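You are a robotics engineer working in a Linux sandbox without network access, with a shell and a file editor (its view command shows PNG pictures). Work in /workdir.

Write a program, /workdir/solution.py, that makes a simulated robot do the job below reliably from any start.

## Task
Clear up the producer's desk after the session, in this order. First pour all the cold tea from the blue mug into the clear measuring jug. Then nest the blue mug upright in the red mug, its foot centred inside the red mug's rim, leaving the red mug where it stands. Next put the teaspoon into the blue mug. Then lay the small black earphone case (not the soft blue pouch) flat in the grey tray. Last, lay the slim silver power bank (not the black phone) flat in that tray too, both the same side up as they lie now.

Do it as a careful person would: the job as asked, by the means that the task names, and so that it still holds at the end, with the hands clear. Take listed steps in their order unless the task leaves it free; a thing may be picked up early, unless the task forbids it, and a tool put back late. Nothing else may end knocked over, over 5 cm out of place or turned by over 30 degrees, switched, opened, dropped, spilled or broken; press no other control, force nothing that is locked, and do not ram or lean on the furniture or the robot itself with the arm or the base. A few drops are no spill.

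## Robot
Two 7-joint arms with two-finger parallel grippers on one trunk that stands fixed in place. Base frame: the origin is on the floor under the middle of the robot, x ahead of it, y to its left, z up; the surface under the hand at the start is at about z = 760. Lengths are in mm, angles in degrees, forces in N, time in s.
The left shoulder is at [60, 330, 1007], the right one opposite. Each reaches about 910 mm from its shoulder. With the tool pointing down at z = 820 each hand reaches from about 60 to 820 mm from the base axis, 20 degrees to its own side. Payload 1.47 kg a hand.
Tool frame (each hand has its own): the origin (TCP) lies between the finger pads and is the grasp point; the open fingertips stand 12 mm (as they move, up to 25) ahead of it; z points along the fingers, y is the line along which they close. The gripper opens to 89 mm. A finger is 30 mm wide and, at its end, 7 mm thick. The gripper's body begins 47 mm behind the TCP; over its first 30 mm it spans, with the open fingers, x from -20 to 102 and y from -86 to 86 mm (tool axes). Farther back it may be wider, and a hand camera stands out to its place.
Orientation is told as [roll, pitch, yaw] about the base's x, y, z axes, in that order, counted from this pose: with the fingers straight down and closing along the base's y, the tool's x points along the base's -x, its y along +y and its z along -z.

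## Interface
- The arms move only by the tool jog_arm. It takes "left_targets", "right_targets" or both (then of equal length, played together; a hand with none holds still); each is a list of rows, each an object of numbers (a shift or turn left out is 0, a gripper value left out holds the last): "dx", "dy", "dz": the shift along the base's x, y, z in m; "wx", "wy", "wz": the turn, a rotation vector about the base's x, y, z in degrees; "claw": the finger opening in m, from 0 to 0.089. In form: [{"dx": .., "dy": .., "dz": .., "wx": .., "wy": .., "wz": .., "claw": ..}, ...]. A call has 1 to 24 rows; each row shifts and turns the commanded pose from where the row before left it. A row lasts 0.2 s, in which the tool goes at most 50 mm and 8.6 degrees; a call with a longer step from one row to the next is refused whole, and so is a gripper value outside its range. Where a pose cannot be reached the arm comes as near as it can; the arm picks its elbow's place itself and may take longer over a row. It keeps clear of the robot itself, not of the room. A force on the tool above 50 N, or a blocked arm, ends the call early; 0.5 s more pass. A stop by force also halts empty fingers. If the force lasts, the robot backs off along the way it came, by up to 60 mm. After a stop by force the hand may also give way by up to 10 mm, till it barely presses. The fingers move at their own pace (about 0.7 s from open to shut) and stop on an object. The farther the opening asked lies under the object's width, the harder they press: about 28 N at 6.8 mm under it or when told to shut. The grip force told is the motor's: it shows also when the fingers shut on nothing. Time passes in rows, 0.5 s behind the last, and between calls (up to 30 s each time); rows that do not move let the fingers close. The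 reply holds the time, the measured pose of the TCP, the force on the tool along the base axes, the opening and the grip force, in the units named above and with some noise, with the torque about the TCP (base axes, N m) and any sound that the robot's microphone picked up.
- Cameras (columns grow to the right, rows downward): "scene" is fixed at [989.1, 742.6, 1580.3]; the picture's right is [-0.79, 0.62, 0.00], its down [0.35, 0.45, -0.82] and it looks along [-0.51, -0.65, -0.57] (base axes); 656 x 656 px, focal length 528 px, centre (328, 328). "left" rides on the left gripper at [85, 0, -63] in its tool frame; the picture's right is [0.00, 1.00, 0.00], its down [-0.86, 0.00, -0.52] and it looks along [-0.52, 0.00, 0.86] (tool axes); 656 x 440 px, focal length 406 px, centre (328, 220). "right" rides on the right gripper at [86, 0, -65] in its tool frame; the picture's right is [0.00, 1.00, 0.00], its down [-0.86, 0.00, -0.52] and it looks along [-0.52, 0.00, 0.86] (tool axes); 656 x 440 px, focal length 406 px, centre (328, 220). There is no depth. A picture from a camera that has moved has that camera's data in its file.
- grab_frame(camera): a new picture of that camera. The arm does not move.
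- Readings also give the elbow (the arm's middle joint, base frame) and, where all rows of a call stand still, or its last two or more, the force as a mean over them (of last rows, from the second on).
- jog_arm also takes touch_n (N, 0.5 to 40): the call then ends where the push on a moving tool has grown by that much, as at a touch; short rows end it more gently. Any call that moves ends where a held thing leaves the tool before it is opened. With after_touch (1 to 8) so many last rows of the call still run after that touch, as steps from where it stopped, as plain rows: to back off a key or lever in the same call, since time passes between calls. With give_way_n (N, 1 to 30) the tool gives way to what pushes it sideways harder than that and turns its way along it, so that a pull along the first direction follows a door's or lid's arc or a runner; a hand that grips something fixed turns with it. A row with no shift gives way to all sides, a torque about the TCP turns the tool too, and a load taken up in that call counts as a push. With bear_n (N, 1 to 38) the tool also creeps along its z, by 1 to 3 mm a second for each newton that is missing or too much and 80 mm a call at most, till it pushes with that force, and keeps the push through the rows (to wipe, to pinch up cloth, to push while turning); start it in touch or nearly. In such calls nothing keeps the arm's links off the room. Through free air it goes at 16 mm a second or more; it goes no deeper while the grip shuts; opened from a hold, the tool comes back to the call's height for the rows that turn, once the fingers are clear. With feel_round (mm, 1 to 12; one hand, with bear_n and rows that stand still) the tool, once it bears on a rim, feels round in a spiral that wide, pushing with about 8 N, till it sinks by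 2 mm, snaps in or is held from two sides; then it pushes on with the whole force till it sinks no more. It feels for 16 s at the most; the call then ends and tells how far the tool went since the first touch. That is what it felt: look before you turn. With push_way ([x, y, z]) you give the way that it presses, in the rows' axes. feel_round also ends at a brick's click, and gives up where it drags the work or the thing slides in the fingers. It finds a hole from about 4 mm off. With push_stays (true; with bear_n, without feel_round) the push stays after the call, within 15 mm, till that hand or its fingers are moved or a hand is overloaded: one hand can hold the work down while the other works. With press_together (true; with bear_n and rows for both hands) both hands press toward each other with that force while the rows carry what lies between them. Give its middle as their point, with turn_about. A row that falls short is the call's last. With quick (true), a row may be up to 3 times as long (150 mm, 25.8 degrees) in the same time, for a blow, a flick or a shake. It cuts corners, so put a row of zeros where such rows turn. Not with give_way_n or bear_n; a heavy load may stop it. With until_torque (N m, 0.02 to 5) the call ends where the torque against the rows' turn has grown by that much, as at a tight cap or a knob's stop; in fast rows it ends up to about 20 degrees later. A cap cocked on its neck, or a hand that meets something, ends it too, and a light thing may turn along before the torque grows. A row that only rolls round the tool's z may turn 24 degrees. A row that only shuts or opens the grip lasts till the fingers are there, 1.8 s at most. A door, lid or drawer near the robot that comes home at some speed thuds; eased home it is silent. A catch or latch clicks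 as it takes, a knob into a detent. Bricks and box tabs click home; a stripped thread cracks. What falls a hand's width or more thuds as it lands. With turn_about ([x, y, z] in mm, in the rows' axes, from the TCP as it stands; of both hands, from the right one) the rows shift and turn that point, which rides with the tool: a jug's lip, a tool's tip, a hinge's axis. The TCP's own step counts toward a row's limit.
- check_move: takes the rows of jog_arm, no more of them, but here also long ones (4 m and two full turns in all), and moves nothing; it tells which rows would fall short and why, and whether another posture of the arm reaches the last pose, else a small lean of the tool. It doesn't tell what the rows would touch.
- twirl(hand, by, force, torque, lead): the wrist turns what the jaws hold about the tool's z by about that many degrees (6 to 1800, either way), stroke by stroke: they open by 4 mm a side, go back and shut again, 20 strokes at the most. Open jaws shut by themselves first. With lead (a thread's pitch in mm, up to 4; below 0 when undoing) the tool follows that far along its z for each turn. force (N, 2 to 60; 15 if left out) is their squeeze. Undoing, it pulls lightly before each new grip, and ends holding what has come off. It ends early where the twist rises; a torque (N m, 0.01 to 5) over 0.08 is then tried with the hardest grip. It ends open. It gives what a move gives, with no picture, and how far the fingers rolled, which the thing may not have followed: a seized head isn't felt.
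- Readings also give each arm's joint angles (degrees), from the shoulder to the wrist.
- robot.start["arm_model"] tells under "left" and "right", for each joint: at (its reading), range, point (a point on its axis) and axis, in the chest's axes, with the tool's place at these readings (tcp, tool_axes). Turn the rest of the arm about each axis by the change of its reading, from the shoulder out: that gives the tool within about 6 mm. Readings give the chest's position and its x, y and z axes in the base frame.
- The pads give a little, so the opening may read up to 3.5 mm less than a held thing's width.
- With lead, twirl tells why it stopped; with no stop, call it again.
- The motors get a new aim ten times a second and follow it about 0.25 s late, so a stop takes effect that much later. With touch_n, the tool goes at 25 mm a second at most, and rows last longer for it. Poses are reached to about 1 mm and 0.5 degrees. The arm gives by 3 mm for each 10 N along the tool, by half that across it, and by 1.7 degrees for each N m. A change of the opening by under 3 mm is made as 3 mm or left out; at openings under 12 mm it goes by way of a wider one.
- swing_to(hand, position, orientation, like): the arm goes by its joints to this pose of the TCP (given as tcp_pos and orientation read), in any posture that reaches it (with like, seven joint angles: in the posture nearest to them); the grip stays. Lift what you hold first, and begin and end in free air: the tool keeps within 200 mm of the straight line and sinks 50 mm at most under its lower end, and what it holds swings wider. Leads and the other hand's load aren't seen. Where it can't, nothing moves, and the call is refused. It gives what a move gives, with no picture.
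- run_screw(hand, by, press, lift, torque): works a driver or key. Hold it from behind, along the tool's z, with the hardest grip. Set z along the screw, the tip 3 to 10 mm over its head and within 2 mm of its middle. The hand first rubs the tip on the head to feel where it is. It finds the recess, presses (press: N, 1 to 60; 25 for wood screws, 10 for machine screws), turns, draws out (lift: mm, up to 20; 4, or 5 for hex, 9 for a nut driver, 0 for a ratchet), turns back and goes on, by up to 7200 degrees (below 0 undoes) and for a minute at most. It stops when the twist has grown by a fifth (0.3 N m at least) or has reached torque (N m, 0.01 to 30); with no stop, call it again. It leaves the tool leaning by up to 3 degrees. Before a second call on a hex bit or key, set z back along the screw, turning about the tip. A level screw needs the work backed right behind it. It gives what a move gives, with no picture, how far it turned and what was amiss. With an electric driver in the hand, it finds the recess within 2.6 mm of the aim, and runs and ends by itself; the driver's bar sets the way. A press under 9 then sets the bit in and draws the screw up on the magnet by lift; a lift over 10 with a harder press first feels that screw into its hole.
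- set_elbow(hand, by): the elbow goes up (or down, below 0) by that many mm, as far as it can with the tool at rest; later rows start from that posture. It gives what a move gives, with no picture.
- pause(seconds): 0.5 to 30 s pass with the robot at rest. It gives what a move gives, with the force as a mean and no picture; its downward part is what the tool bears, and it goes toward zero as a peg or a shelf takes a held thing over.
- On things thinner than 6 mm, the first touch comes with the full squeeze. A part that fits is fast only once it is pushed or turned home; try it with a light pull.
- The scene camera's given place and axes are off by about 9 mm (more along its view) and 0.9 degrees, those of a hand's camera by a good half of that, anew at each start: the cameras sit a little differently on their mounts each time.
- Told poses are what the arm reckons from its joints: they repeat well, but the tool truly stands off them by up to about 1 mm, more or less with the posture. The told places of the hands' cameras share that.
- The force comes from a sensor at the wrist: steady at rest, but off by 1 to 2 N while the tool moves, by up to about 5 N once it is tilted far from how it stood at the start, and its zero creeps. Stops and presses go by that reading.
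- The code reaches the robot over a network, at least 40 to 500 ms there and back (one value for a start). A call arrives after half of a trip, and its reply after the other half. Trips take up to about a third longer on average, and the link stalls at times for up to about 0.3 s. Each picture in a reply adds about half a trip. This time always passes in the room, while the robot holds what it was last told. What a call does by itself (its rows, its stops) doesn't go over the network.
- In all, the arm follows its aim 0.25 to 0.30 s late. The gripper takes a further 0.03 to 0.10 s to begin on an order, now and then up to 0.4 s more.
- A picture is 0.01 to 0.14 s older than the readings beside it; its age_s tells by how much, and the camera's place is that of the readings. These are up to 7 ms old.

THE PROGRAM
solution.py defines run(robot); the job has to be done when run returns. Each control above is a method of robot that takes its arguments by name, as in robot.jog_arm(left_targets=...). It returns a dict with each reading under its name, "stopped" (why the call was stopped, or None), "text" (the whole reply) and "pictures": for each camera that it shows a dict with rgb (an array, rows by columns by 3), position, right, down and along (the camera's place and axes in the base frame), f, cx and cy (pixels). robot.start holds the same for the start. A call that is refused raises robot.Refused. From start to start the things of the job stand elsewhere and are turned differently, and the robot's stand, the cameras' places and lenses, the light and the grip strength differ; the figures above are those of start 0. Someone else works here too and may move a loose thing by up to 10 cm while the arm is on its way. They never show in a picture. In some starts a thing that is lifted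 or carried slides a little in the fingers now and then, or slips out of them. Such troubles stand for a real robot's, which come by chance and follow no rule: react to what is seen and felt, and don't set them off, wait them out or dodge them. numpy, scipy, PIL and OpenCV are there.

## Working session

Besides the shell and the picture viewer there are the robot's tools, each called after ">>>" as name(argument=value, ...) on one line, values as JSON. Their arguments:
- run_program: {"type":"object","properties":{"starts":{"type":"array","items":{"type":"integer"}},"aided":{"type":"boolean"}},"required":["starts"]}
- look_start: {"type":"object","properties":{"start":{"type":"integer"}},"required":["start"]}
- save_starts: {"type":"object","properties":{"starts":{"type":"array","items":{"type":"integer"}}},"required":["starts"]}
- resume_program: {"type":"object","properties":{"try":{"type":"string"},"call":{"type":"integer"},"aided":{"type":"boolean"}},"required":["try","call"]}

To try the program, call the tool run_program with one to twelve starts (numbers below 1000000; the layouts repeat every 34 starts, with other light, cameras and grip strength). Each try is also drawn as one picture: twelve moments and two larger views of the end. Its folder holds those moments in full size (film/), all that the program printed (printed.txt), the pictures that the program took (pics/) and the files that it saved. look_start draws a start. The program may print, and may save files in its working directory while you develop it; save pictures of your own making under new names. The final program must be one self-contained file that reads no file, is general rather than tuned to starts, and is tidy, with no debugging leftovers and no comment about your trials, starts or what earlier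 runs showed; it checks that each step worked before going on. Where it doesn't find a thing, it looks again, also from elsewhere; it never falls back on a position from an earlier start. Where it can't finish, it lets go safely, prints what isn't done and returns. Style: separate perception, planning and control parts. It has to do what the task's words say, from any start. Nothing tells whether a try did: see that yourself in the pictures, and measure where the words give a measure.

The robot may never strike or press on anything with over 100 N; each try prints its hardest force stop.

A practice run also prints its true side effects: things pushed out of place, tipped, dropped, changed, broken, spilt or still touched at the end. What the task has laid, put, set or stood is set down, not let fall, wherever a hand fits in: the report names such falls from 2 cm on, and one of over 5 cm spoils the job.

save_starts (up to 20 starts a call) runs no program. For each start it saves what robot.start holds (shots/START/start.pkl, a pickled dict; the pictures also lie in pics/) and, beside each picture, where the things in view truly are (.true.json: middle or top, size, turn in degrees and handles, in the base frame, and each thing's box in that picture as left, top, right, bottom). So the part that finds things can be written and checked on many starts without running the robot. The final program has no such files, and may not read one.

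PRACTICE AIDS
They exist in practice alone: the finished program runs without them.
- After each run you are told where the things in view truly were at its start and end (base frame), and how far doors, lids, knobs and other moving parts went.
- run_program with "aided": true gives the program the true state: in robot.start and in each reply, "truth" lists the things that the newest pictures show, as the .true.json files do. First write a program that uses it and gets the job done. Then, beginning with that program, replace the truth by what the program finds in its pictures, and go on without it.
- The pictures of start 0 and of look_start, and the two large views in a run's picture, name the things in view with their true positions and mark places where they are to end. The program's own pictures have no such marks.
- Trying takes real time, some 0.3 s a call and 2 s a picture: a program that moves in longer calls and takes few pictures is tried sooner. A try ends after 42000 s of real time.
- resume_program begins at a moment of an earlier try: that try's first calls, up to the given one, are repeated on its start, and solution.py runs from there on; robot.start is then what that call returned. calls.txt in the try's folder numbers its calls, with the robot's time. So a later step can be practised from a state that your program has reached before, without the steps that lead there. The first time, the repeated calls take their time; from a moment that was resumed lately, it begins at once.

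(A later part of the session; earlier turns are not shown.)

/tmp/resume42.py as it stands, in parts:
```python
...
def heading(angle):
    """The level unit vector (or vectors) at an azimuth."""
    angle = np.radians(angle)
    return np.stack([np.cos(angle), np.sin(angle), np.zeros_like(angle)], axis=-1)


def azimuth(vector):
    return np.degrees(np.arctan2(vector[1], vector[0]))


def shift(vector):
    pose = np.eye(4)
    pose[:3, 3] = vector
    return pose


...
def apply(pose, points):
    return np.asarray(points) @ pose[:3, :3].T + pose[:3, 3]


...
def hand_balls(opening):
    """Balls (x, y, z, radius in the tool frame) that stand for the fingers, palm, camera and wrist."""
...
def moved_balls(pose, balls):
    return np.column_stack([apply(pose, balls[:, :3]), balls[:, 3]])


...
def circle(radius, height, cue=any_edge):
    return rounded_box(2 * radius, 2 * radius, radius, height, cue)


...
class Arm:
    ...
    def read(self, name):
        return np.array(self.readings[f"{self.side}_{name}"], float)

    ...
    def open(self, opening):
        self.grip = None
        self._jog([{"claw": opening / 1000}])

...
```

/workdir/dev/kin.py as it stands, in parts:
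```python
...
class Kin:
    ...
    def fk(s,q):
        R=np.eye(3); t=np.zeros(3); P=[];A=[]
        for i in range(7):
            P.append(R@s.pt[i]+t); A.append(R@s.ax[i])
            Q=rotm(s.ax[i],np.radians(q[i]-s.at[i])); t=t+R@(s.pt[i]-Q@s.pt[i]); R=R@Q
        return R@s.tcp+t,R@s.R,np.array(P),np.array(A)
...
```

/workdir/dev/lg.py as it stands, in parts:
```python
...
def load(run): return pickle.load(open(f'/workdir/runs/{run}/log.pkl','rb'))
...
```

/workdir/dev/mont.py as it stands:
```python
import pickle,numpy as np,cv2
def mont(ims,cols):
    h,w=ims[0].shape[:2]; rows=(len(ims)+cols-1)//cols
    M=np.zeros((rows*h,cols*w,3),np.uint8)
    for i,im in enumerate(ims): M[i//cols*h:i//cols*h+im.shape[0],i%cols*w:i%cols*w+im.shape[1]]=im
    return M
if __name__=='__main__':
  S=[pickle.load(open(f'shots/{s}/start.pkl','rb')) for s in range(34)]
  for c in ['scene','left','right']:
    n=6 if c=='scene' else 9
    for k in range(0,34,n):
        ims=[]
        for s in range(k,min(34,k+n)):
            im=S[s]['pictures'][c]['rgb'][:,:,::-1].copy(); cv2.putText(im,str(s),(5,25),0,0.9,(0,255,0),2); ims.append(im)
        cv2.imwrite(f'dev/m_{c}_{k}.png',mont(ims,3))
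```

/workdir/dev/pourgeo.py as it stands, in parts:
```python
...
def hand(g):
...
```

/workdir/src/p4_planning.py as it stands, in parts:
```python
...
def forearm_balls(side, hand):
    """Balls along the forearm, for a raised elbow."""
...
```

```bash
cd /workdir; cat src/p3b_things.py | sed -n 150,341p
```

```text
    if thing is SPOON:
        glints = view.roughness(apply(pose, SPOON_BOWL)) - view.roughness(apply(pose, around(SPOON_EDGE, 8)))
        return glints > (0.24 if expected else 0.36)
    if thing is BANK:
        first, middle, last = (view.roughness(apply(pose, BANK_LABEL * [along, 1, 1])) for along in (-1, 0.2, 1))
        return (max(first, last) > min(first, middle, last) + 0.18
                and log_colour(view, apply(pose, inside(BANK_EDGE))).mean() > view.brightness + 0.1)
    if thing is CASE:
        lid = apply(pose, inside(CASE_PIPING))
        colour = log_colour(view, lid)
        return (view.roughness(lid) < 0.3 and colour[0] < colour[2] - 0.12 and colour.mean() < view.brightness + 0.12
                and (pose[2, 3] < SLEEVE - 15 or has_sleeve_around(view, pose, colour)))
    return True


def has_sleeve_around(view, pose, lid):
    """Whether the case lies on something much bluer than its black lid."""
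    colours = view.colours(apply(pose, around(CASE_WAIST, 9) * [1, 1, 0]))
    return len(colours) > 20 and np.percentile(glaze(BLUE, np.log(colours + 8) - lid), 80) > 0.3


def is_that_mug(view, thing, pose):
    """Whether a ring is a mug's light rim round a dark inside, with the right colour outside."""
    depths = view.colours(apply(pose, inside(MUG_RIM)))[:, 0]
    rim = log_colour(view, apply(pose, around(MUG_RIM, -2.5)))[0]
    if len(depths) == 0 or not rim > np.log(np.percentile(depths, 20) + 8) + 0.6:
        return False
    tint = mug_tint(view, pose)
    return tint > 0.03 if thing is BLUE else tint < -0.06


def sightings(view, thing, before):
    """All the places where the view seems to show the thing."""
    looks, seeds = LOOKS[thing], []
    for level in looks.levels if before is not None else looks.levels[:1]:
        found = search(view, looks.outlines + looks.halo, level, looks.yaws)
        seeds += list(islice((seed for seed in found if (before is None or level_distance(seed, before) < FARTHEST_MOVE)
                              and has_texture(view, thing, seed)), 4))
    usual = looks.levels[0]
    if before is not None:
        usual = min(looks.levels, key=lambda level: abs(level - before[2, 3]))
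        seeds.append(standing([*place_of(before)[:2], usual], yaw_of(before)))
    for seed in seeds:
        outlines = shown_outlines(view, thing, seed)
        pose = fit(view, outlines, seed, ON_LEVEL if view.calibrated else ON_LEVEL + (2,), 5)
        in_sight, support, firmness = evidence(view, outlines, pose)
        expected = before is not None and np.linalg.norm(place_of(pose) - place_of(before)) < AS_EXPECTED
        margins = (support - looks.support + looks.leeway * expected)[in_sight >= min(in_sight[0], 0.25)]
        if (margins.min() > 0 and in_sight[0] > looks.in_sight * (0.7 if expected else 1.0)
                and firmness > looks.firmness and abs(pose[2, 3] - seed[2, 3]) < 35
                and has_texture(view, thing, pose, expected)
                and (thing not in (BLUE, RED) or expected or is_that_mug(view, thing, pose))):
            yield Sighting(margins.mean() + 0.12 * (seed[2, 3] == usual) + 0.3 * in_sight[0], pose, seed[2, 3])


def best_of(sightings):
    return max(filter(None, sightings), key=lambda sighting: sighting.merit, default=None)


def find(view, thing, before):
    """The best sighting of a thing that was last seen at `before`, or None."""
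    best = best_of(sightings(view, thing, before))
    if best is None or thing not in (BLUE, RED):
        return best
    yaws, contrast = handle_contrast(view, thing, best.fitted)
    if contrast.max() > 0.12:
        return Sighting(best.merit + contrast.max(), best.fitted @ turn(yaws[contrast.argmax()] * UP), best.level)
    if before is not None and level_distance(best.pose, before) < AS_EXPECTED:
        return Sighting(best.merit, standing(place_of(best.fitted), yaw_of(before)), best.level)
    return best if thing is RED or best.level == NESTED else None


def best_rim(view, guesses):
    """The pose, turned as one of the guesses, at which a mug's rim fits a close view best; or None."""
    poses = [fit(view, [MUG_RIM], guess, (0, 1, 2), 7, view.near) for guess in guesses]
    supports = [evidence(view, [MUG_RIM], pose, view.near)[1][0] for pose in poses]
    return poses[np.argmax(supports)] if max(supports) > 0.55 else None


def upper_tints(view, pose, height, distances):
    """How blue the picture is beside the upper arc of a ring round a mug, at some distances out from its wall."""
    ring = circle(39.0, height)
    rows = view.project(apply(pose, ring.points))[:, 1]
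    arc = ring.part(rows < np.percentile(rows, 25))
    spots = np.array([apply(pose, around(arc, distance)) for distance in distances])
    return np.median(glaze(BLUE, np.log(sample(view.rgb, view.project(spots)) + 8)), axis=1).mean()


def swung_mug(view):
    """The rough pose of a held mug that has swung so far that its blue wall shows beyond its rim; or None."""
    expected, best, pose = view.grip.offset, 0.0, None
    pivot = shift(top_of(BLUE, expected))
    for swing, slid in product(range(-30, 61, 2), range(-24, 25, 3)):
        guess = view.hand @ shift(slid * X) @ pivot @ turn(swing * Y) @ inverse(pivot) @ expected
        rim, foot = (view.project(apply(guess, ring.points))[:, 1].min() for ring in (MUG_RIM, MUG_BOTTOM))
        if 20 < foot < rim - 40:
            wall = min(upper_tints(view, guess, *band) for band in ((5, (-1, -3, -5)), (50, (0,)), (85, (0,))))
            steps = (wall - upper_tints(view, guess, 5, (1, 3, 5)), wall - upper_tints(view, guess, 94, (-1, -3, -5)))
            if min(steps) > 0.25 and sum(steps) > best:
                best, pose = sum(steps), guess
    return pose


def held_mug(view):
    """The pose of the mug in the hand, where it may have slid and swung between the pads; or None."""
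    expected = view.hand @ view.grip.offset
    pose = best_rim(view, [shift(slid * view.hand[:3, 0]) @ expected @ shift(-sunk * UP)
                           for slid, sunk in ((0, -6), (0, 0), (0, 8), (0, 16), (0, 25), (0, 34), (-9, 0), (9, 0))])
    if pose is not None and not has_tea(view, pose):
        pose = mug_with_axis(view, pose, view.near)
    return swung_mug(view) if pose is None else pose


def nested_mug(view, red, yaw):
    """The pose of the blue mug in the red one, however it leans; or None."""
    seat = top_of(RED, red) - NEST_DEPTH * UP
    rims = [seed for seed in search(view, [MUG_RIM], NESTED, [0]) if level_distance(seed, red) < 50][:3]
    leans = [np.cross(UP, place_of(rim) - seat) / BLUE.height for rim in rims]
    rim = best_rim(view, [shift(seat) @ turn(np.degrees(lean)) @ turn(yaw * UP) for lean in [np.zeros(3), *leans]])
    return None if rim is None else mug_with_axis(view, rim, view.near)


def spoon_in_mug(view, mug):
    """The pose of the teaspoon, if a straight handle is seen to rise from the mug's floor to its rim; or None."""
    shares = np.linspace(0.35, 0.95, 20)[:, None]
    feet = np.array([[x, y, MUG_FLOOR] for x, y in product(range(-28, 29, 4), repeat=2) if np.hypot(x, y) < 29])
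    tops = around(MUG_RIM, -6)
    lines = feet[:, None, None] * (1 - shares) + tops[None, :, None] * shares
    pixels = view.project(apply(mug, lines)).reshape(-1, len(shares), 2)
    along = pixels[:, -1] - pixels[:, 0]
    length = np.linalg.norm(along, axis=1, keepdims=True)
    agreement = view.agreement(pixels, (along[:, ::-1] * [1, -1] / length)[:, None])
    scores = np.percentile(agreement, 25, axis=1) * (length[:, 0] > 22 * view.scale_at(top_of(BLUE, mug)))
    if scores.max() < 0.55:
        return None
    toward_handle = azimuth(tops[scores.argmax() % len(tops)])
    return mug @ standing(18 * heading(toward_handle) + 70 * UP, toward_handle + 180) @ turn(65 * Y) @ shift(-7 * UP)


def has_tea(view, pose):
    """Whether the inside of the mug is the deep red of tea, against its white lining."""
    bottom, lining = (log_colour(view, apply(pose, points), view.near)
                      for points in (inside(MUG_BOTTOM), around(MUG_RIM, -4)))
    return -glaze(BLUE, bottom - lining) > 0.34


# ---------------------------------------------------------------- where a camera truly sits

class Mark:
    """The edge of a well-marked thing as one view shows it."""

    def __init__(self, view, thing, sighting, yaw):
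        self.view, self.thing = view, thing
        spin = wrap(yaw_of(sighting.pose) - yaw, 180.0) if thing in (TRAY, BANK) else 0.0
        self.trace = Trace(view, LOOKS[thing].outlines[0], standing(place_of(sighting.fitted), yaw + spin), 4)
        self.offsets, weights = self.trace.pull(np.zeros(len(self.trace.pixels)), 1.2)
        self.weights = weights * self.trace.in_sight

    def misfit(self, mount, pose, swell):
        pixels = self.view.project(apply(pose, around(self.trace.outline, swell)), self.view.told @ mount)
        return (self.trace.offsets_of(pixels) - self.offsets) * self.weights


def adjusted(marks, poses):
    """The mount, and each mark's misfit, when the mount and the things are moved to fit the marks best."""
    def misfits(values):
        mount, changes = nudged(np.eye(4), values[:6], range(6)), dict(zip(poses, values[6:].reshape(-1, 4)))
        moved = {thing: nudged(poses[thing], change[:3], ON_LEVEL) for thing, change in changes.items()}
        return [mark.misfit(mount, moved[mark.thing], changes[mark.thing][3]) for mark in marks]

    stiffness = np.concatenate([[0.2, 0.2, 0.2, 2, 2, 2], *([0.01, 0.01, 0.01 if thing in (TRAY, BANK) else 100, 30]
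                                                         for thing in poses)])
    values = least_squares(lambda values: np.concatenate([values * stiffness, *misfits(values)]), 0 * stiffness,
                           loss="soft_l1", max_nfev=40).x
    return nudged(np.eye(4), values[:6], range(6)), [np.sqrt(np.mean(misfit ** 2)) for misfit in misfits(values)]


def calibrated_mount(views):
    """The camera's true pose in its told frame, at which the views agree about the things; None if they cannot."""
    marks, poses = [], {}
    for thing in (BLUE, RED, TRAY, BANK):
        seen = [(view, found) for view in views if (found := best_of(sightings(view, thing, None)))]
        groups = [[pair for pair in seen if level_distance(pair[1].pose, found.pose) < 35] for _, found in seen]
        if len(group := max(groups, key=len, default=[])) > 1:
            poses[thing] = group[-1][1].pose
            marks += [Mark(view, thing, found, yaw_of(poses[thing])) for view, found in group]
    while len(marks) >= 4 and len({id(mark.view) for mark in marks}) >= 3:
        mount, misfits = adjusted(marks, poses)
        if max(misfits) < 1.0:
            return mount
        marks.pop(np.argmax(misfits))
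    return None
```

```bash
cd /workdir; ls runs/033_start128 runs/033_start128/pics runs/033_start128/film; cat dev/mock.py; cat dev/base.py | head -40
```

```text
runs/033_start128:
calls.txt
film
film.png
pics
printed.txt
solution.py

runs/033_start128/film:
00_0s.png
01_20s.png
02_45s.png
03_70s.png
04_94s.png
05_125s.png
06_156s.png
07_191s.png
08_240s.png
09_284s.png
10_356s.png
11_388s.png

runs/033_start128/pics:
291_scene.json
291_scene.png
292_left.json
292_left.png
293_right.json
293_right.png
"""kinematic mock: control flow + clearance along executed rows"""
import sys,time,glob,traceback; sys.path.insert(0,'dev')
for f in sorted(glob.glob('src/p*.py')): exec(compile(open(f).read(),f,'exec'))
from layouts import layout
def world_of(s):
    o=layout(s); W={}
    for k,t,z,d in(('blue',BLUE,DESK,0),('red',RED,DESK,0),('jug',JUG,DESK,0),('spoon',SPOON,DESK,0),('case',CASE,SLEEVE,90),('bank',BANK,DESK,90),('tray',TRAY,DESK,0)):
        W[t]=standing([*o[k][:2],z],np.degrees(o[k][2])+d)
    return W
def cloud_of(t):
    return np.vstack([np.column_stack([np.c_[np.linspace(p.x-p.length/2,p.x+p.length/2,9),np.full(9,y*p.width/2*.8)],np.zeros(9)]) for p in t.prisms for y in(-1,0,1)])
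def plan_gap(W,t,pose):
    c=apply(pose,cloud_of(t))
    return min(Prism(p.length,p.width,p.corner,-999,999,p.x).distance(apply(inverse(W[o]),c)).min() for o in W if o is not t for p in o.prisms)
class Mock:
    class Refused(Exception): pass
    def __init__(s,W,rng,moves):
        s.W,s.rng=W,rng; s.P={'left':hand_pose([307,90,1250],180),'right':hand_pose([342,-189,1258],180)}; s.gap={'left':89.,'right':89.}; s.held={}; s.n=0; s.tea=True
        s.near={}; s.moves=moves; s.start=s.reply(); s.far=0
    def reply(s,stopped=None,text=''):
        r=dict(stopped=stopped,text=text,pictures={'left':None,'right':None}); s.n+=1
        for h,p in s.P.items():
            r.update({h+'_tcp_pos':place_of(p).copy(),h+'_orientation':Rotation.from_matrix(p[:3,:3]@FINGERS_DOWN).as_euler('xyz',degrees=True),h+'_finger_gap':s.gap[h],h+'_finger_force':28*(h in s.held),
                      h+'_mean force':[0,0,0],h+'_joint angles':[0,0,0,0,0,0,(1 if h=='left' else -1)*getattr(s,'tw',{}).get(h,twist_of(h,p))]})
        return r
    def pause(s,**k): return s.reply()
    def set_elbow(s,**k): return s.reply()
    def grab_frame(s,**k): return s.reply()
    def swing_to(s,hand,position,orientation,like):
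        p=shift(position); p[:3,:3]=Rotation.from_euler('xyz',orientation,degrees=True).as_matrix()@FINGERS_DOWN; s.P[hand]=p; s.tw={**getattr(s,'tw',{}),hand:twist_of(hand,p)}; return s.reply()
    @staticmethod
    def step(p,row): return stepped(p,1000*np.array([row.get(k,0) for k in('dx','dy','dz')]),np.array([row.get(k,0.) for k in('wx','wy','wz')]))
    def check_move(s,**k):
        (key,rows),=k.items(); h=key[:-8]; p=s.P[h]
        for row in rows:
            p=s.step(p,row)
            if stretch(h,p)>648: return s.reply(text='fall short')
        return s.reply()
    def depth(s,h,p):
        if h not in s.held: return DESK-apply(p,[[a,b*7/2,fingertip(7)] for a in(-15,15) for b in(-1,1)])[:,2].min()
        t,off=s.held[h]; q=p@off
        if t is BLUE: d=level_distance(q,s.W[RED]); return (DESK if d>60 else NESTED if d<2 else DESK+95)-q[2,3]
        if t is SPOON: return (s.W[BLUE][2,3]+MUG_FLOOR if level_distance(q,s.W[BLUE])<40 else DESK)-apply(q,[[70,0,8],[-70,0,0]])[:,2].min()
        return (DESK+TRAY_FLOOR if is_in_tray(t,standing([*place_of(q)[:2],DESK],yaw_of(q)),s.W[TRAY]) else s.W0[t][2,3])-q[2,3]
    def jog_arm(s,touch_n=None,**k):
        (key,rows),=k.items(); h=key[:-8]; assert 0<len(rows)<=24
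        who=[x.name for x in traceback.extract_stack() if x.name in('locate','lift','approach','pour','nest','seat','hover_over','lie_in_tray','spoon_is_in_mug','is_nested','recover','park','stow','stow_spoon','prepare','let_go','lower')]
        for row in rows:
            p=s.step(s.P[h],row); m,w=step_between(s.P[h],p); assert np.linalg.norm(m)<=50.01 and np.linalg.norm(w)<8.6
            if 'claw' in row:
                s.gap[h]=1000*row['claw']
                if h in s.held:
                    t,_=s.held.pop(h)
                    if t is SPOON and s.W[t][2,3]>850: s.hide=s.n+2
                else:
                    for t in(BLUE,SPOON,CASE,BANK):
                        if t in s.W and s.gap[h]<t.grip_width and level_distance(p,s.W[t])<50 and p[2,3]<s.W[t][2,3]+t.height+20: s.held[h]=(t,inverse(p)@s.W[t]); s.gap[h]=t.grip_width
            if touch_n and s.depth(h,p)>0:
                s.P[h]=raised(p,s.depth(h,p)); s.carry(h); return s.reply('touch')
            if stretch(h,p)>648: s.far=max(s.far,stretch(h,p))
            s.tw[h]+=wrap(twist_of(h,p)-s.tw[h]); s.maxtw=max(getattr(s,'maxtw',0),abs(s.tw[h]))
            s.P[h]=p; s.carry(h)
            if not touch_n and 'claw' not in row and who[-1:] not in(['let_go'],['seat'],['lift'],['lower'],['stow_spoon']) or who[-1:]==['lift']:
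                b=Grip(*s.held[h]).balls() if h in s.held else hand_balls(s.gap[h])
                for t in s.W:
                    if h in s.held and t is s.held[h][0] or t is SPOON and s.n<getattr(s,'hide',0)+1: continue
                    if who[-1]=='lift' and h not in s.held and level_distance(p,s.W[t])<52: continue
                    g=clearance({t:s.W[t]},h,[p],b); key=(who[-1],t.name)
                    if g<7: s.near[key]=min(round(g),s.near.get(key,99))
        if who[-1:]==['hover_over'] and s.P[h][2,3]>s.W0[BANK][2,3]+100:
            for t in list(s.moves):
                if t in s.W and level_distance(s.P[h],s.W[t])<90:
                    s.moves.remove(t)
                    for _ in range(200):
                        q=shift(s.rng.uniform(30,100)*heading(s.rng.uniform(0,360)))@s.W[t]
                        if plan_gap(s.W,t,q)>8 and 300<q[0,3]<760 and (t is not CASE or level_distance(q,s.W[t])<50): s.W[t]=q; break
        return s.reply()
    def carry(s,h):
        if h in s.held:
            t,off=s.held[h]; s.W[t]=s.P[h]@off
            if t is BLUE and lean_of(s.W[t])>100: s.tea=False
@dataclass
class View: picture:object; mount:object; hand:object; opening:object; grip:object
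def find(view,t,before): return Sighting(1.,M.W[t].copy(),M.W[t][2,3]) if t in M.W else None
held_mug=lambda v:v.hand@v.grip.offset
nested_mug=lambda v,r,y:M.W[BLUE]
spoon_in_mug=lambda v,m:M.W[SPOON] if M.W[SPOON][2,3]>850 else None
has_tea=lambda v,p:M.tea
calibrated_mount=lambda v:np.eye(4)
if len(sys.argv)>3:
    _c=Workplace.choose
    def choose(self,options,arm=None):
        o=_c(self,options,arm); p=o.poses[1]; side=o.side or arm.side
        if o.grip: print('>',o.grip.thing.name[-6:],side[0],'c%.1f tilt%.0f tw%.0f d%.0f'%(o.cost,np.degrees(np.arccos(-p[2,2])),twist_of(side,p),stretch(side,p)),np.round(place_of(self.world[o.grip.thing])[:2]),round(yaw_of(self.world[o.grip.thing])),'mug',np.round(place_of(self.world[BLUE])[:2]),round(yaw_of(self.world[BLUE])),file=sys.stderr)
        return o
    Workplace.choose=choose
import io,contextlib
for k in range(int(sys.argv[1]),int(sys.argv[2])):
    rng=np.random.default_rng(k); W=world_of(k%34); M=Mock(W,rng,[] if k<34 else [BLUE,SPOON,CASE,BANK]); M.W0=dict(W); t0=time.time(); o=io.StringIO()
    with contextlib.redirect_stdout(o): run(M)
    txt=[l[:45] for l in o.getvalue().splitlines() if 'cleared' not in l]
    if txt or M.near or M.far or len(sys.argv)>3: print(k,'calls',M.n,'%.0fs'%(time.time()-t0),'far',round(M.far),'tw',round(M.maxtw),M.near,txt[:2],txt[-1:] if len(txt)>2 else '',flush=True)
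    if txt and len(sys.argv)>3: print({t.name[-6:]:(*np.round(place_of(p)[:2]).astype(int).tolist(),round(yaw_of(p))) for t,p in M.W.items()}); import pickle; pickle.dump({t.name:p for t,p in M.W.items()},open(f'dev/w{k}.pkl','wb'))
import numpy as np, pickle, cv2
from scipy.spatial.transform import Rotation as Rot
R0=np.diag([-1.,1,-1])
def ori(r,h): return Rot.from_euler('xyz',r[h+'_orientation'],degrees=True).as_matrix()@R0
def pose(yaw=0,tilt=0,roll=0):
    return Rot.from_euler('z',yaw,degrees=True).as_matrix()@Rot.from_euler('y',tilt,degrees=True).as_matrix()@Rot.from_euler('x',roll,degrees=True).as_matrix()@R0
class B:
    def __init__(s,robot):
        s.r=robot; s.last=robot.start; s.log=[]
    def p(s,h): return np.array(s.last[h+'_tcp_pos'],float)
    def R(s,h): return ori(s.last,h)
    def go(s,h,p,R=None,claw=None,v=45,w=8,verbose=True,**kw):
        p0,Ra=s.p(h),s.R(h)
        if R is None: R=Ra
        d=np.array(p,float)-p0; rv=Rot.from_matrix(R@Ra.T).as_rotvec(degrees=True)
        n=int(max(1,np.ceil(np.linalg.norm(d)/v),np.ceil(np.linalg.norm(rv)/w)))
        row=dict(zip(['dx','dy','dz','wx','wy','wz'],map(float,list(d/n/1000)+list(rv/n))))
        if claw is not None: row['claw']=claw/1000
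        while n>0:
            k=min(n,24); n-=k
            s.last=s.r.jog_arm(**{h+'_targets':[row]*k},**kw)
            if s.last['stopped']: break
        if verbose: print(h,'go',np.round(p,1),'->',s.last[h+'_tcp_pos'],s.last[h+'_orientation'],'J',s.last[h+'_joint angles'],'F',s.last[h+'_contact_force'],'gap',s.last[h+'_finger_gap'],s.last[h+'_finger_force'],'t',s.last['time_s'],s.last['stopped'],list(s.last.get('pictures',{})))
        return s.last
    def claw(s,h,w):
        s.last=s.r.jog_arm(**{h+'_targets':[{'claw':w/1000}]})
        print('claw',w,s.last[h+'_finger_gap'],s.last[h+'_finger_force'],s.last[h+'_contact_force'],s.last['time_s'])
    def snap(s,c,tag=''):
        r=s.r.grab_frame(camera=c)
        s.log.append(dict(tag=tag,cam=c,pic=r['pictures'][c],rd={k:v for k,v in s.last.items() if k not in('pictures',)},truth=r.get('truth')))
        return r
    def save(s,n='log.pkl'): pickle.dump(s.log,open(n,'wb'))
    def lookat(s,h,target,dist,R):
        cam=np.array([85,0,-63.]); al=np.array([-.517,0,.856])
        return np.array(target,float)-R@(cam+al*dist)
def lean(az,tilt,roll=0): return pose(az+180,tilt,roll)
def rpy(R): return Rot.from_matrix(R@R0).as_euler('xyz',degrees=True)
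def swing(b,h,p,R):
    k=Kin(b.r.start,h); p=np.array(p,float)
    a=np.degrees(np.arctan2(p[1]-k.pt[0][1],p[0]-k.pt[0][0]))*(1 if h=='right' else -1)
```

```bash
cd /workdir; cat > dev/armov.py <<'EOF'
import sys,json,pickle,numpy as np,cv2; sys.path.insert(0,'dev')
from kin import Kin
def balls(k,q,sign):
    t,R,P,A=k.fk(q); J6=P[5]; lat=A[5]; fore=A[4]; W=t-247*R[:,2]
    out=[(J6,42,(0,255,0)),(J6+45*lat*sign,42,(0,0,255)),(J6-45*lat*sign,42,(255,128,0)),(W,42,(0,255,255)),(P[3],55,(255,255,255))]
    return out,P,A,t
def draw(im,cam,k,q,sign,s=3):
    C=np.array([cam['right'],cam['down'],cam['along']]); o=np.array(cam['position'])
    def pr(p):
        c=C@(p-o); return (cam['f']*c[:2]/c[2]+[cam['cx'],cam['cy']])*s,cam['f']/c[2]*s
    B,P,A,t=balls(k,q,sign)
    for p,r,col in B:
        u,sc=pr(p); cv2.circle(im,tuple(map(int,u)),int(r*sc),col,1,cv2.LINE_AA)
    pts=[pr(p)[0] for p in [P[1],P[2],P[3],P[5]-342.5*A[4]*np.sign(A[4]@(P[5]-P[3])),P[5],B[3][0],t]]
    cv2.polylines(im,[np.int32(pts)],False,(255,255,0),1,cv2.LINE_AA)
if __name__=='__main__':
    s=pickle.load(open('shots/0/start.pkl','rb')); tiles=[]
    im=cv2.imread('runs/033_start128/pics/291_scene.png'); cam=json.load(open('runs/033_start128/pics/291_scene.json'))
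    print(cam.keys())
    im=cv2.resize(im,None,fx=3,fy=3,interpolation=cv2.INTER_CUBIC); im=np.uint8(255*(im/255.)**.7)
    k=Kin(s,'right'); q=[12.9, 49.8, 20.5, 83.0, -9.5, 30.1, -22.5]; print(k.fk(q)[0],k.fk(q)[2].round())
    draw(im,cam,k,q,1); cv2.imwrite('dev/v.png',cv2.resize(im,None,fx=.6,fy=.6,interpolation=cv2.INTER_AREA))
EOF
python dev/armov.py
```

```text
dict_keys(['position', 'right', 'down', 'along', 'f', 'cx', 'cy', 'age_s'])
[678.17972502  32.26857935 795.85563016] [[  60. -330. 1007.]
 [  60. -330. 1007.]
 [ 278. -280. 1196.]
 [ 305. -255. 1159.]
 [ 562.  -77.  999.]
 [ 562.  -77.  999.]
 [ 645.  -13.  935.]]
```

View /workdir/dev/v.png

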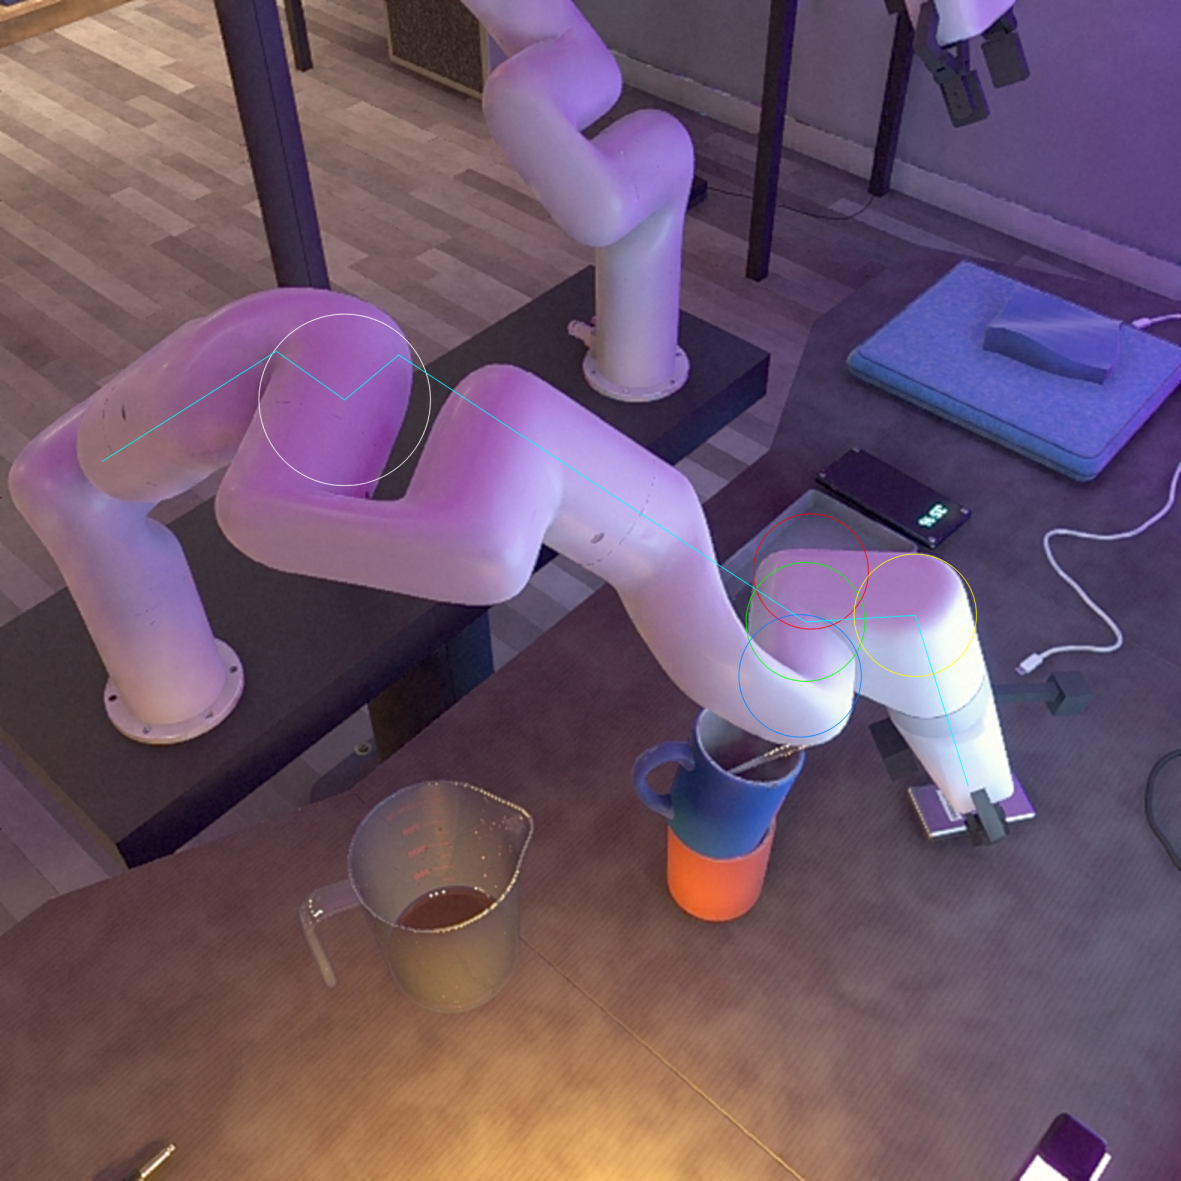

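```bash
cd /workdir; cat dev/ed.py; sed -n 1,30p dev/lg.py; ls runs/*/log.pkl | wc -l; ls runs/*/log.pkl | tail -50 | cut -d/ -f2 | tr '\n' ' '
```

```text
import glob
def sub(part, old, new, count=1):
    path=glob.glob(f'/workdir/src/{part}*.py')[0]; s=open(path).read(); assert old in s,(path,old); open(path,'w').write(s.replace(old,new,count))
def between(part, a, b, new):
    path=glob.glob(f'/workdir/src/{part}*.py')[0]; s=open(path).read(); i=s.index(a); j=s.index(b,i) if b else len(s); open(path,'w').write(s[:i]+new+s[j:])
import pickle,glob,cv2,sys,numpy as np
sys.path.insert(0,'/workdir/dev')
from mont import mont
def load(run): return pickle.load(open(f'/workdir/runs/{run}/log.pkl','rb'))
def rgb(run,e): return np.ascontiguousarray(cv2.imread(e['file'])[:,:,::-1])
def frames(run):
    E=[e for e in load(run) if e['name']=='grab_frame']
    F=sorted((f for f in glob.glob(f'/workdir/runs/{run}/pics/*.png') if not f.split('/')[-1].startswith('000_')),key=lambda f:int(f.split('/')[-1].split('_')[0]))
    assert len(E)==len(F),(len(E),len(F))
    for e,f in zip(E,F): e['file']=f; e['run']=run; assert e['side'] in f.split('/')[-1]
    return E
def sheet(items,cols=5,scale=.5,gamma=.75,out='/workdir/dev/v.png'):
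    ims=[]
    for run,e in items:
        im=(255*(rgb(run,e)[:,:,::-1]/255.)**gamma).astype(np.uint8); im=cv2.resize(im,None,fx=scale,fy=scale,interpolation=cv2.INTER_AREA)
        cv2.putText(im,f"{run[4:]} {e['n']} {'/'.join(e['stack'][-2:])}",(3,14),0,0.45,(0,255,0),1); ims.append(im)
    cv2.imwrite(out,mont(ims,cols))
def calls(run,a=0,b=9999):
    for e in load(run):
        if a<=e['n']<=b and e['name'] not in('grab_frame','check_move'):
            r=e['r']; k=e['kw']; h='left' if 'left_targets' in k or k.get('hand')=='left' else 'right'
            print(e['n'],e['name'][:3],h[0],len(k.get(h+'_targets',[])),r['time_s'],r[h+'_tcp_pos'],'J',np.round(r[h+'_joint angles']).astype(int).tolist(),'el',round(r[h+'_elbow'][2]),'F',r.get(h+'_mean force',r[h+'_contact_force']),'g',r[h+'_finger_gap'],'T' if r['stopped'] else '')
if __name__=='__main__':
    run=sys.argv[2]
    if sys.argv[1]=='c': calls(run,*map(int,sys.argv[3:]))
    else:
        a,b=map(int,sys.argv[3:5]) if len(sys.argv)>3 else (0,9999)
        sheet([(run,e) for e in frames(run) if a<=e['n']<=b])
65
010_start6 010_start7 010_start8 010_start9 011_start14 011_start15 012_start14 012_start16 012_start17 012_start18 012_start19 012_start20 012_start21 012_start22 015_start16 015_start18 015_start21 015_start23 015_start24 015_start25 020_start26 020_start27 020_start28 020_start29 020_start30 020_start31 020_start32 020_start33 022_start20 022_start29 022_start33 022_start34 022_start35 022_start36 022_start37 022_start38 023_start35 023_start39 023_start40 023_start41 023_start42 023_start43 023_start44 023_start45 023_start46 023_start47 024_start42 025_start42 026_start42 029_start119 
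```

```bash
cd /workdir; cat > dev/fore.py <<'EOF'
import sys,glob,pickle; sys.path.insert(0,'dev')
for f in sorted(glob.glob('src/p*.py')): exec(compile(open(f).read(),f,'exec'))
from kin import Kin
from lg import load
import os
s=pickle.load(open('shots/0/start.pkl','rb')); K={h:Kin(s,h) for h in SHOULDERS}
if not os.path.exists('dev/postures.pkl'):
    D=[]
    for d in sorted(glob.glob('runs/02[0-9]*/log.pkl')):
        run=d.split('/')[1]
        for e in load(run):
            if e['name']!='jog_arm': continue
            h='left' if 'left_targets' in e['kw'] else 'right'; r=e['r']
            D.append((run,e['n'],h,np.array(r[h+'_joint angles']),np.array(r[h+'_tcp_pos']),np.array(r[h+'_orientation']),e.get('stack',[])))
    pickle.dump(D,open('dev/postures.pkl','wb'))
D=pickle.load(open('dev/postures.pkl','rb'))
def hand_of(d):
    p=shift(d[4]); p[:3,:3]=Rotation.from_euler('xyz',d[5],degrees=True).as_matrix()@FINGERS_DOWN; return p
def true_balls(h,q):
    t,R,P,A=K[h].fk(q); hub=P[5]; lat=-A[5]*(1 if h=='right' else 1); fore=A[4]*np.sign(A[4]@(P[3]-hub))
    out=-np.cross(UP,heading(azimuth(hub-SHOULDERS[h])))*(1 if h=='right' else -1)
    B=[[*(hub+l*lat+a*fore),r] for a,l,r in((0,-10,42),(0,50,42),(50,55,36),(100,40,38),(150,10,44),(200,0,44),(260,0,46))]
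    return np.array(B),P,lat@out
if __name__=='__main__':
    np.set_printoptions(precision=0,suppress=True,linewidth=200)
    rows=[]
    for d in D:
        h=d[2]; B,P,o=true_balls(h,d[3])
        if (B[:,2]-B[:,3]).min()>1050: continue
        M=np.vstack([forearm_balls(h,hand_of(d)),moved_balls(hand_of(d),hand_balls(50))])
        # lowest surface points of true balls, and sideways ones
        dirs=np.vstack([-UP,heading(np.arange(0,360,45)),heading(np.arange(0,360,45))*.707-.707*UP])
        S=(B[:,None,:3]+B[:,None,3:]*dirs).reshape(-1,3); S=S[S[:,2]<1020]
        if not len(S): continue
        ex=(np.linalg.norm(S[:,None]-M[:,:3],axis=2)-M[:,3]).min(1)
        rows.append((ex.max(),o,h=='left',d[3][2],d[3][4],d[3][5],P[3][2],S[ex.argmax(),2]))
    R=np.array(rows); print(len(R),'excess pct',np.percentile(R[:,0],[5,50,90,99,100]))
    for l in(0,1): print('left' if l else 'right','outer dot',np.percentile(R[R[:,2]==l,1]*100,[0,5,50,100]),'excess',np.percentile(R[R[:,2]==l,0],[5,50,90,99,100]))
    print('q3',np.percentile(R[:,3],[0,1,10,50,90,99,100]),'q5',np.percentile(R[:,4],[0,1,10,50,90,99,100]),'q6',np.percentile(R[:,5],[0,1,10,50,90,99,100]))
    print(R[np.argsort(-R[:,0])[:8]])
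EOF
OMP_NUM_THREADS=1 python dev/fore.py
```

```text
1087 excess pct [ 10.  42.  58. 122. 313.]
right outer dot [-26.  33.  93. 100.] excess [ 10.  45.  61. 215. 313.]
left outer dot [-100. -100.  -94.  -26.] excess [ 4. 31. 52. 64. 71.]
q3 [-126.  -85.  -33.    8.   59.  142.  161.] q5 [-94. -72. -34.   3.  64.  96. 147.] q6 [-27. -22.   1.  34.  58.  89. 139.]
[[ 313.    0.    0.   56.  108.  108.  906.  945.]
 [ 313.    0.    0.   56.  108.  108.  905.  944.]
 [ 313.    0.    0.   55.  108.  108.  906.  945.]
 [ 313.    0.    0.   56.  108.  108.  907.  946.]
 [ 309.    0.    0.   51.  103.  108.  932.  975.]
 [ 283.    0.    0.   45.   95.  106.  981. 1016.]
 [ 283.    0.    0.   45.   95.  106.  981. 1016.]
 [ 283.    0.    0.   45.   95.  106.  981. 1016.]]
```

```bash
cd /workdir; cat > dev/t.py <<'EOF'
import sys,pickle,numpy as np,cv2; sys.path.insert(0,'dev')
from armov import *
T=[]
for n in(0,3):
    s=pickle.load(open(f'shots/{n}/start.pkl','rb')); cam=s['pictures']['scene']; im=np.ascontiguousarray(cam['rgb'][:,:,::-1])
    im=cv2.resize(im,None,fx=3,fy=3,interpolation=cv2.INTER_CUBIC); im=np.uint8(255*(im/255.)**.7)
    for h in('left','right'): draw(im,cam,Kin(s,h),s[h+'_joint angles'],1)
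    T.append(cv2.resize(im[:1100],None,fx=.55,fy=.55,interpolation=cv2.INTER_AREA))
cv2.imwrite('dev/v.png',np.vstack(T))
EOF
python dev/t.py
```

```text
(no output)
```

View /workdir/dev/v.png

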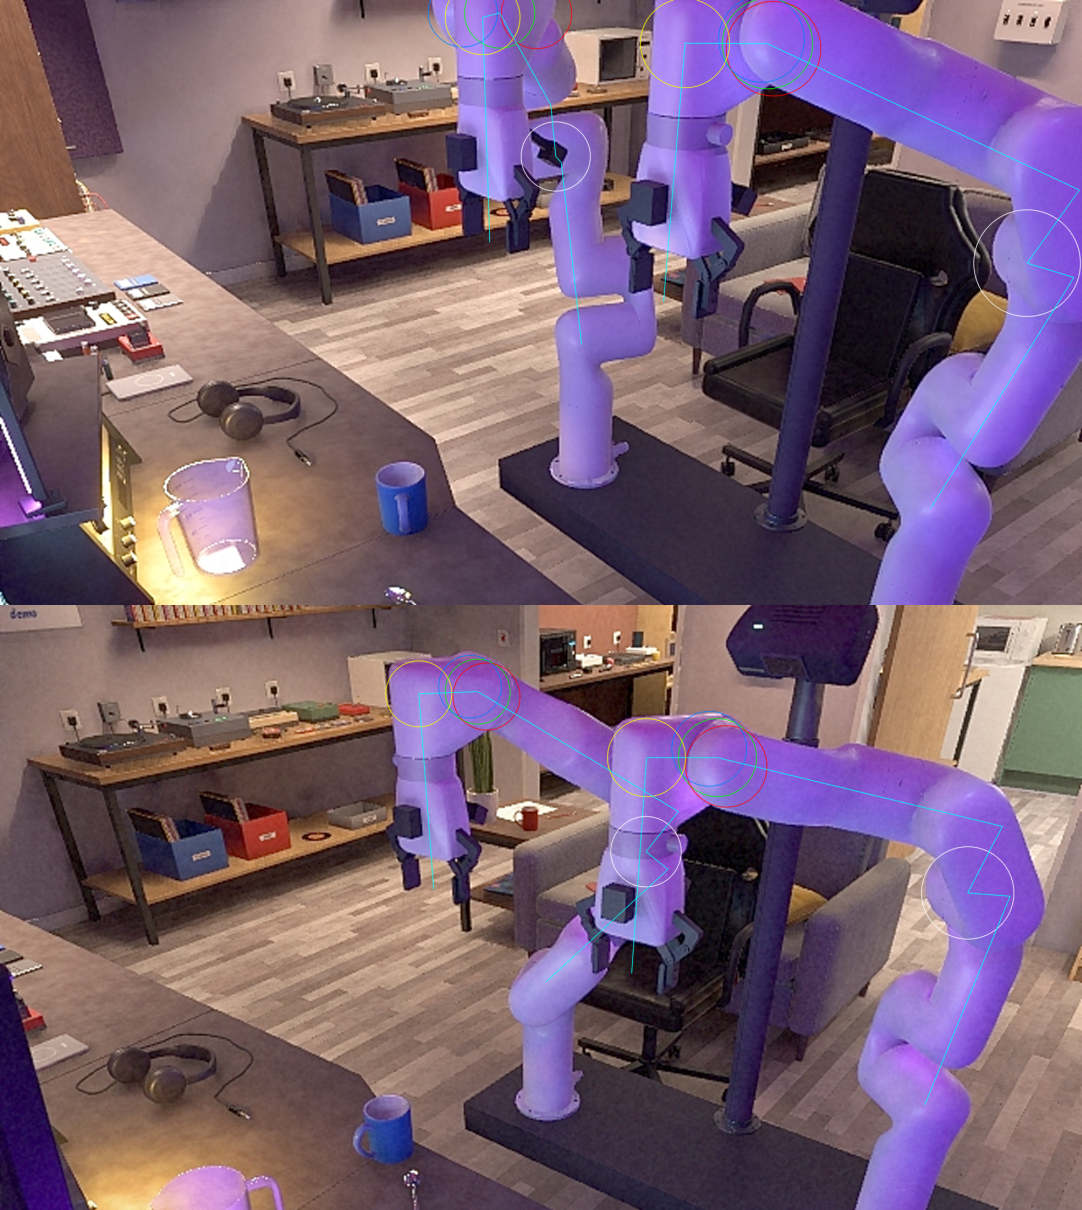

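```bash
cd /workdir; sed -i "s/lat=-A\[5\]\*(1 if h=='right' else 1)/lat=-A[5]*(1 if h=='right' else -1)/" dev/fore.py; cat > dev/t.py <<'EOF'
import sys; sys.path.insert(0,'dev')
from fore import *
np.set_printoptions(precision=0,suppress=True,linewidth=200)
dirs=np.vstack([-UP,heading(np.arange(0,360,45)),heading(np.arange(0,360,45))*.707-.707*UP])
E=[]
for d in D:
    if d[0]<'022' and d[0][:3]!='020': continue
    B,P,o=true_balls(d[2],d[3]); S=(B[:,None,:3]+B[:,None,3:]*dirs).reshape(-1,3); S=S[S[:,2]<1010]
    if len(S): E.append((d,S,B,P))
print(len(E))
def model(side,hand,f,g,r,bul):
    wrist = apply(hand, -WRIST_BACK * UP); z=hand[:3,2]
    line = SHOULDERS[side] - wrist
    span = np.clip(np.linalg.norm(line) - WRIST_OFFSET / 2, 100.0, UPPER_ARM + FOREARM)
    along = (span ** 2 + FOREARM ** 2 - UPPER_ARM ** 2) / (2 * span); H=np.sqrt(max(FOREARM ** 2 - along ** 2, 0.0))
    a=np.cross(z,line*along/span+f*H*UP); a/=np.linalg.norm(a)
    hub=wrist+WRIST_OFFSET*np.cross(a,z); elbow=wrist+line*along/span+g*H*UP
    out=a*(1 if side=='left' else -1)*SG
    c=np.linspace(hub,elbow,6); c=np.vstack([c,c[:3]+bul*out])
    return np.column_stack([c,np.full(len(c),r)]),hub,out
for SG in(1,-1):
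    d,S,B,P=E[0]; print(SG,model(d[2],hand_of(d),.5,.5,50,50)[2]@(B[1,:3]-B[0,:3]))
SG=1 if model(d[2],hand_of(d),.5,.5,50,50)[2]@(B[1,:3]-B[0,:3])<0 else -1
for f in(0,.3,.5,.7,1):
  for g in(.5,.8):
    R=[]
    for d,S,B,P in E:
        M,hub,out=model(d[2],hand_of(d),f,g,50,50); M=np.vstack([M,moved_balls(hand_of(d),hand_balls(50))])
        R.append(((np.linalg.norm(S[:,None]-M[:,:3],axis=2)-M[:,3]).min(1).max(),np.linalg.norm(hub-P[5])))
    R=np.array(R); print(f,g,'excess',np.percentile(R[:,0],[5,50,75,90,95,99]),'hub',np.percentile(R[:,1],[50,90,95,99]))
    if (f,g)==(.7,.5):
        for i in np.argsort(-R[:,0])[:100:4]: d=E[i][0]; print('   ',d[0],d[1],d[2],d[3],d[4],R[i],'/'.join(d[6][-3:]), 'low',round(E[i][1][:,2].min()))
EOF
OMP_NUM_THREADS=1 python dev/t.py
```

```text
809
1 39.138159070925965
-1 -39.138159070925965
0 0.5 excess [-9.  0.  6. 26. 32. 65.] hub [22. 58. 65. 76.]
0 0.8 excess [-9.  0.  6. 26. 32. 66.] hub [22. 58. 65. 76.]
0.3 0.5 excess [-10.  -1.   6.  22.  29.  65.] hub [18. 46. 60. 76.]
0.3 0.8 excess [-10.  -0.   6.  22.  29.  66.] hub [18. 46. 60. 76.]
0.5 0.5 excess [-13.  -1.   5.  22.  31.  66.] hub [15. 39. 56. 75.]
0.5 0.8 excess [-13.  -1.   5.  22.  31.  67.] hub [15. 39. 56. 75.]
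0.7 0.5 excess [-13.  -1.   5.  18.  32.  66.] hub [13. 35. 57. 76.]
    020_start29 86 right [ -75. -111.   51.  151.  103.  108.  -52.] [ 448. -158. 1001.] [288.  67.] move_mug/nest/approach low 961
    020_start29 94 right [ -73. -116.   56.  154.  108.  108.  -51.] [ 448. -160.  975.] [286.  64.] recover low 932
    020_start33 320 right [ 57.  73. -59.  65.  64.  49.  -9.] [749. -18. 789.] [66. 38.] stow/take low 945
    023_start44 118 right [-84.  74.  86. 113.  24.  30.  34.] [ 676. -358. 1008.] [57. 13.] move_mug/pour low 952
    020_start28 244 left [-66.  49.  84. 139. -56.  52. -32.] [432. 176. 802.] [55. 59.] stow/lower low 992
    020_start30 63 right [-64. -58.  89. 146.  25.  51.  85.] [ 407. -315.  855.] [51. 57.] move_mug/take low 991
    020_start33 336 right [ 90.  76. -80.  94.  54.  80.  92.] [531. -68. 794.] [48. 50.] stow low 978
    020_start29 220 right [-106.  -59.  104.  120.   23.   66.  103.] [ 471. -396.  824.] [42. 44.] move_mug/take low 976
    020_start29 330 left [ 166.  -33. -126.  126.  -31.   28.  -30.] [431. -26. 793.] [38. 39.] stow low 967
    020_start26 252 right [  9.  49.  51. 100. -46.  39. -10.] [429. 180. 803.] [34. 42.] stow/lower low 978
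    020_start32 152 right [ 66.  43. -60. 112.  30.  57. -71.] [ 546. -256.  794.] [33. 34.] stow_spoon/take low 995
    020_start33 319 right [ 58.  70. -60.  65.  61.  52.  -8.] [749. -18. 824.] [31. 36.] stow/take low 980
    023_start43 188 right [-140.  -28.  142.  119.   -5.  -16.   25.] [ 734. -267.  950.] [30. 30.] stow_spoon/lower low 990
    020_start33 62 right [-107.  -34.  100.  153.  -20.   -8.   74.] [ 506. -446.  825.] [27. 26.] move_mug/take low 952
    020_start33 215 right [-51.  -6.  63. 162.  24.   7. -14.] [ 422. -298.  788.] [26. 24.] recover low 964
    020_start26 240 right [  4.  59.  39.  74. -40.  45.  -4.] [678.  34. 790.] [25. 29.] stow/take low 966
    020_start33 192 right [-47.  -5.  58. 162.  22.   6. -13.] [ 422. -298.  788.] [24. 22.] stow_spoon/take low 963
    020_start33 170 right [-42.  -9.  54. 162.  29.   9. -17.] [ 422. -298.  799.] [24. 29.] recover/lower low 972
    020_start33 189 right [-44.  -8.  56. 162.  26.   8. -15.] [ 421. -297.  795.] [22. 27.] stow_spoon/take low 970
    020_start33 148 right [-40.  -5.  49. 163.  16.   5.  -9.] [ 422. -298.  789.] [19. 17.] stow_spoon/take low 964
    020_start33 147 right [-40.  -4.  50. 163.  16.   5.  -8.] [ 422. -298.  788.] [18. 16.] stow_spoon/take low 963
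    025_start42 187 right [   6.    2.  -37.  152.   70.   30. -126.] [ 406. -478.  789.] [18. 31.] lift low 962
    025_start42 278 right [  -1.   -0.  -31.  154.   70.   28. -125.] [ 394. -483.  789.] [17. 31.] put_back low 963
    026_start42 236 right [  13.   -0.  -45.  155.   69.   28. -125.] [ 393. -484.  790.] [17. 30.] put_back/lower low 963
    025_start42 186 right [   6.    0.  -37.  153.   66.   29. -123.] [ 407. -478.  796.] [15. 28.] lift low 968
0.7 0.8 excess [-13.  -1.   5.  18.  32.  67.] hub [13. 35. 57. 76.]
1 0.5 excess [-10.  -3.   5.  25.  47.  75.] hub [ 9. 39. 64. 87.]
1 0.8 excess [-10.  -3.   5.  25.  48.  75.] hub [ 9. 39. 64. 87.]
```

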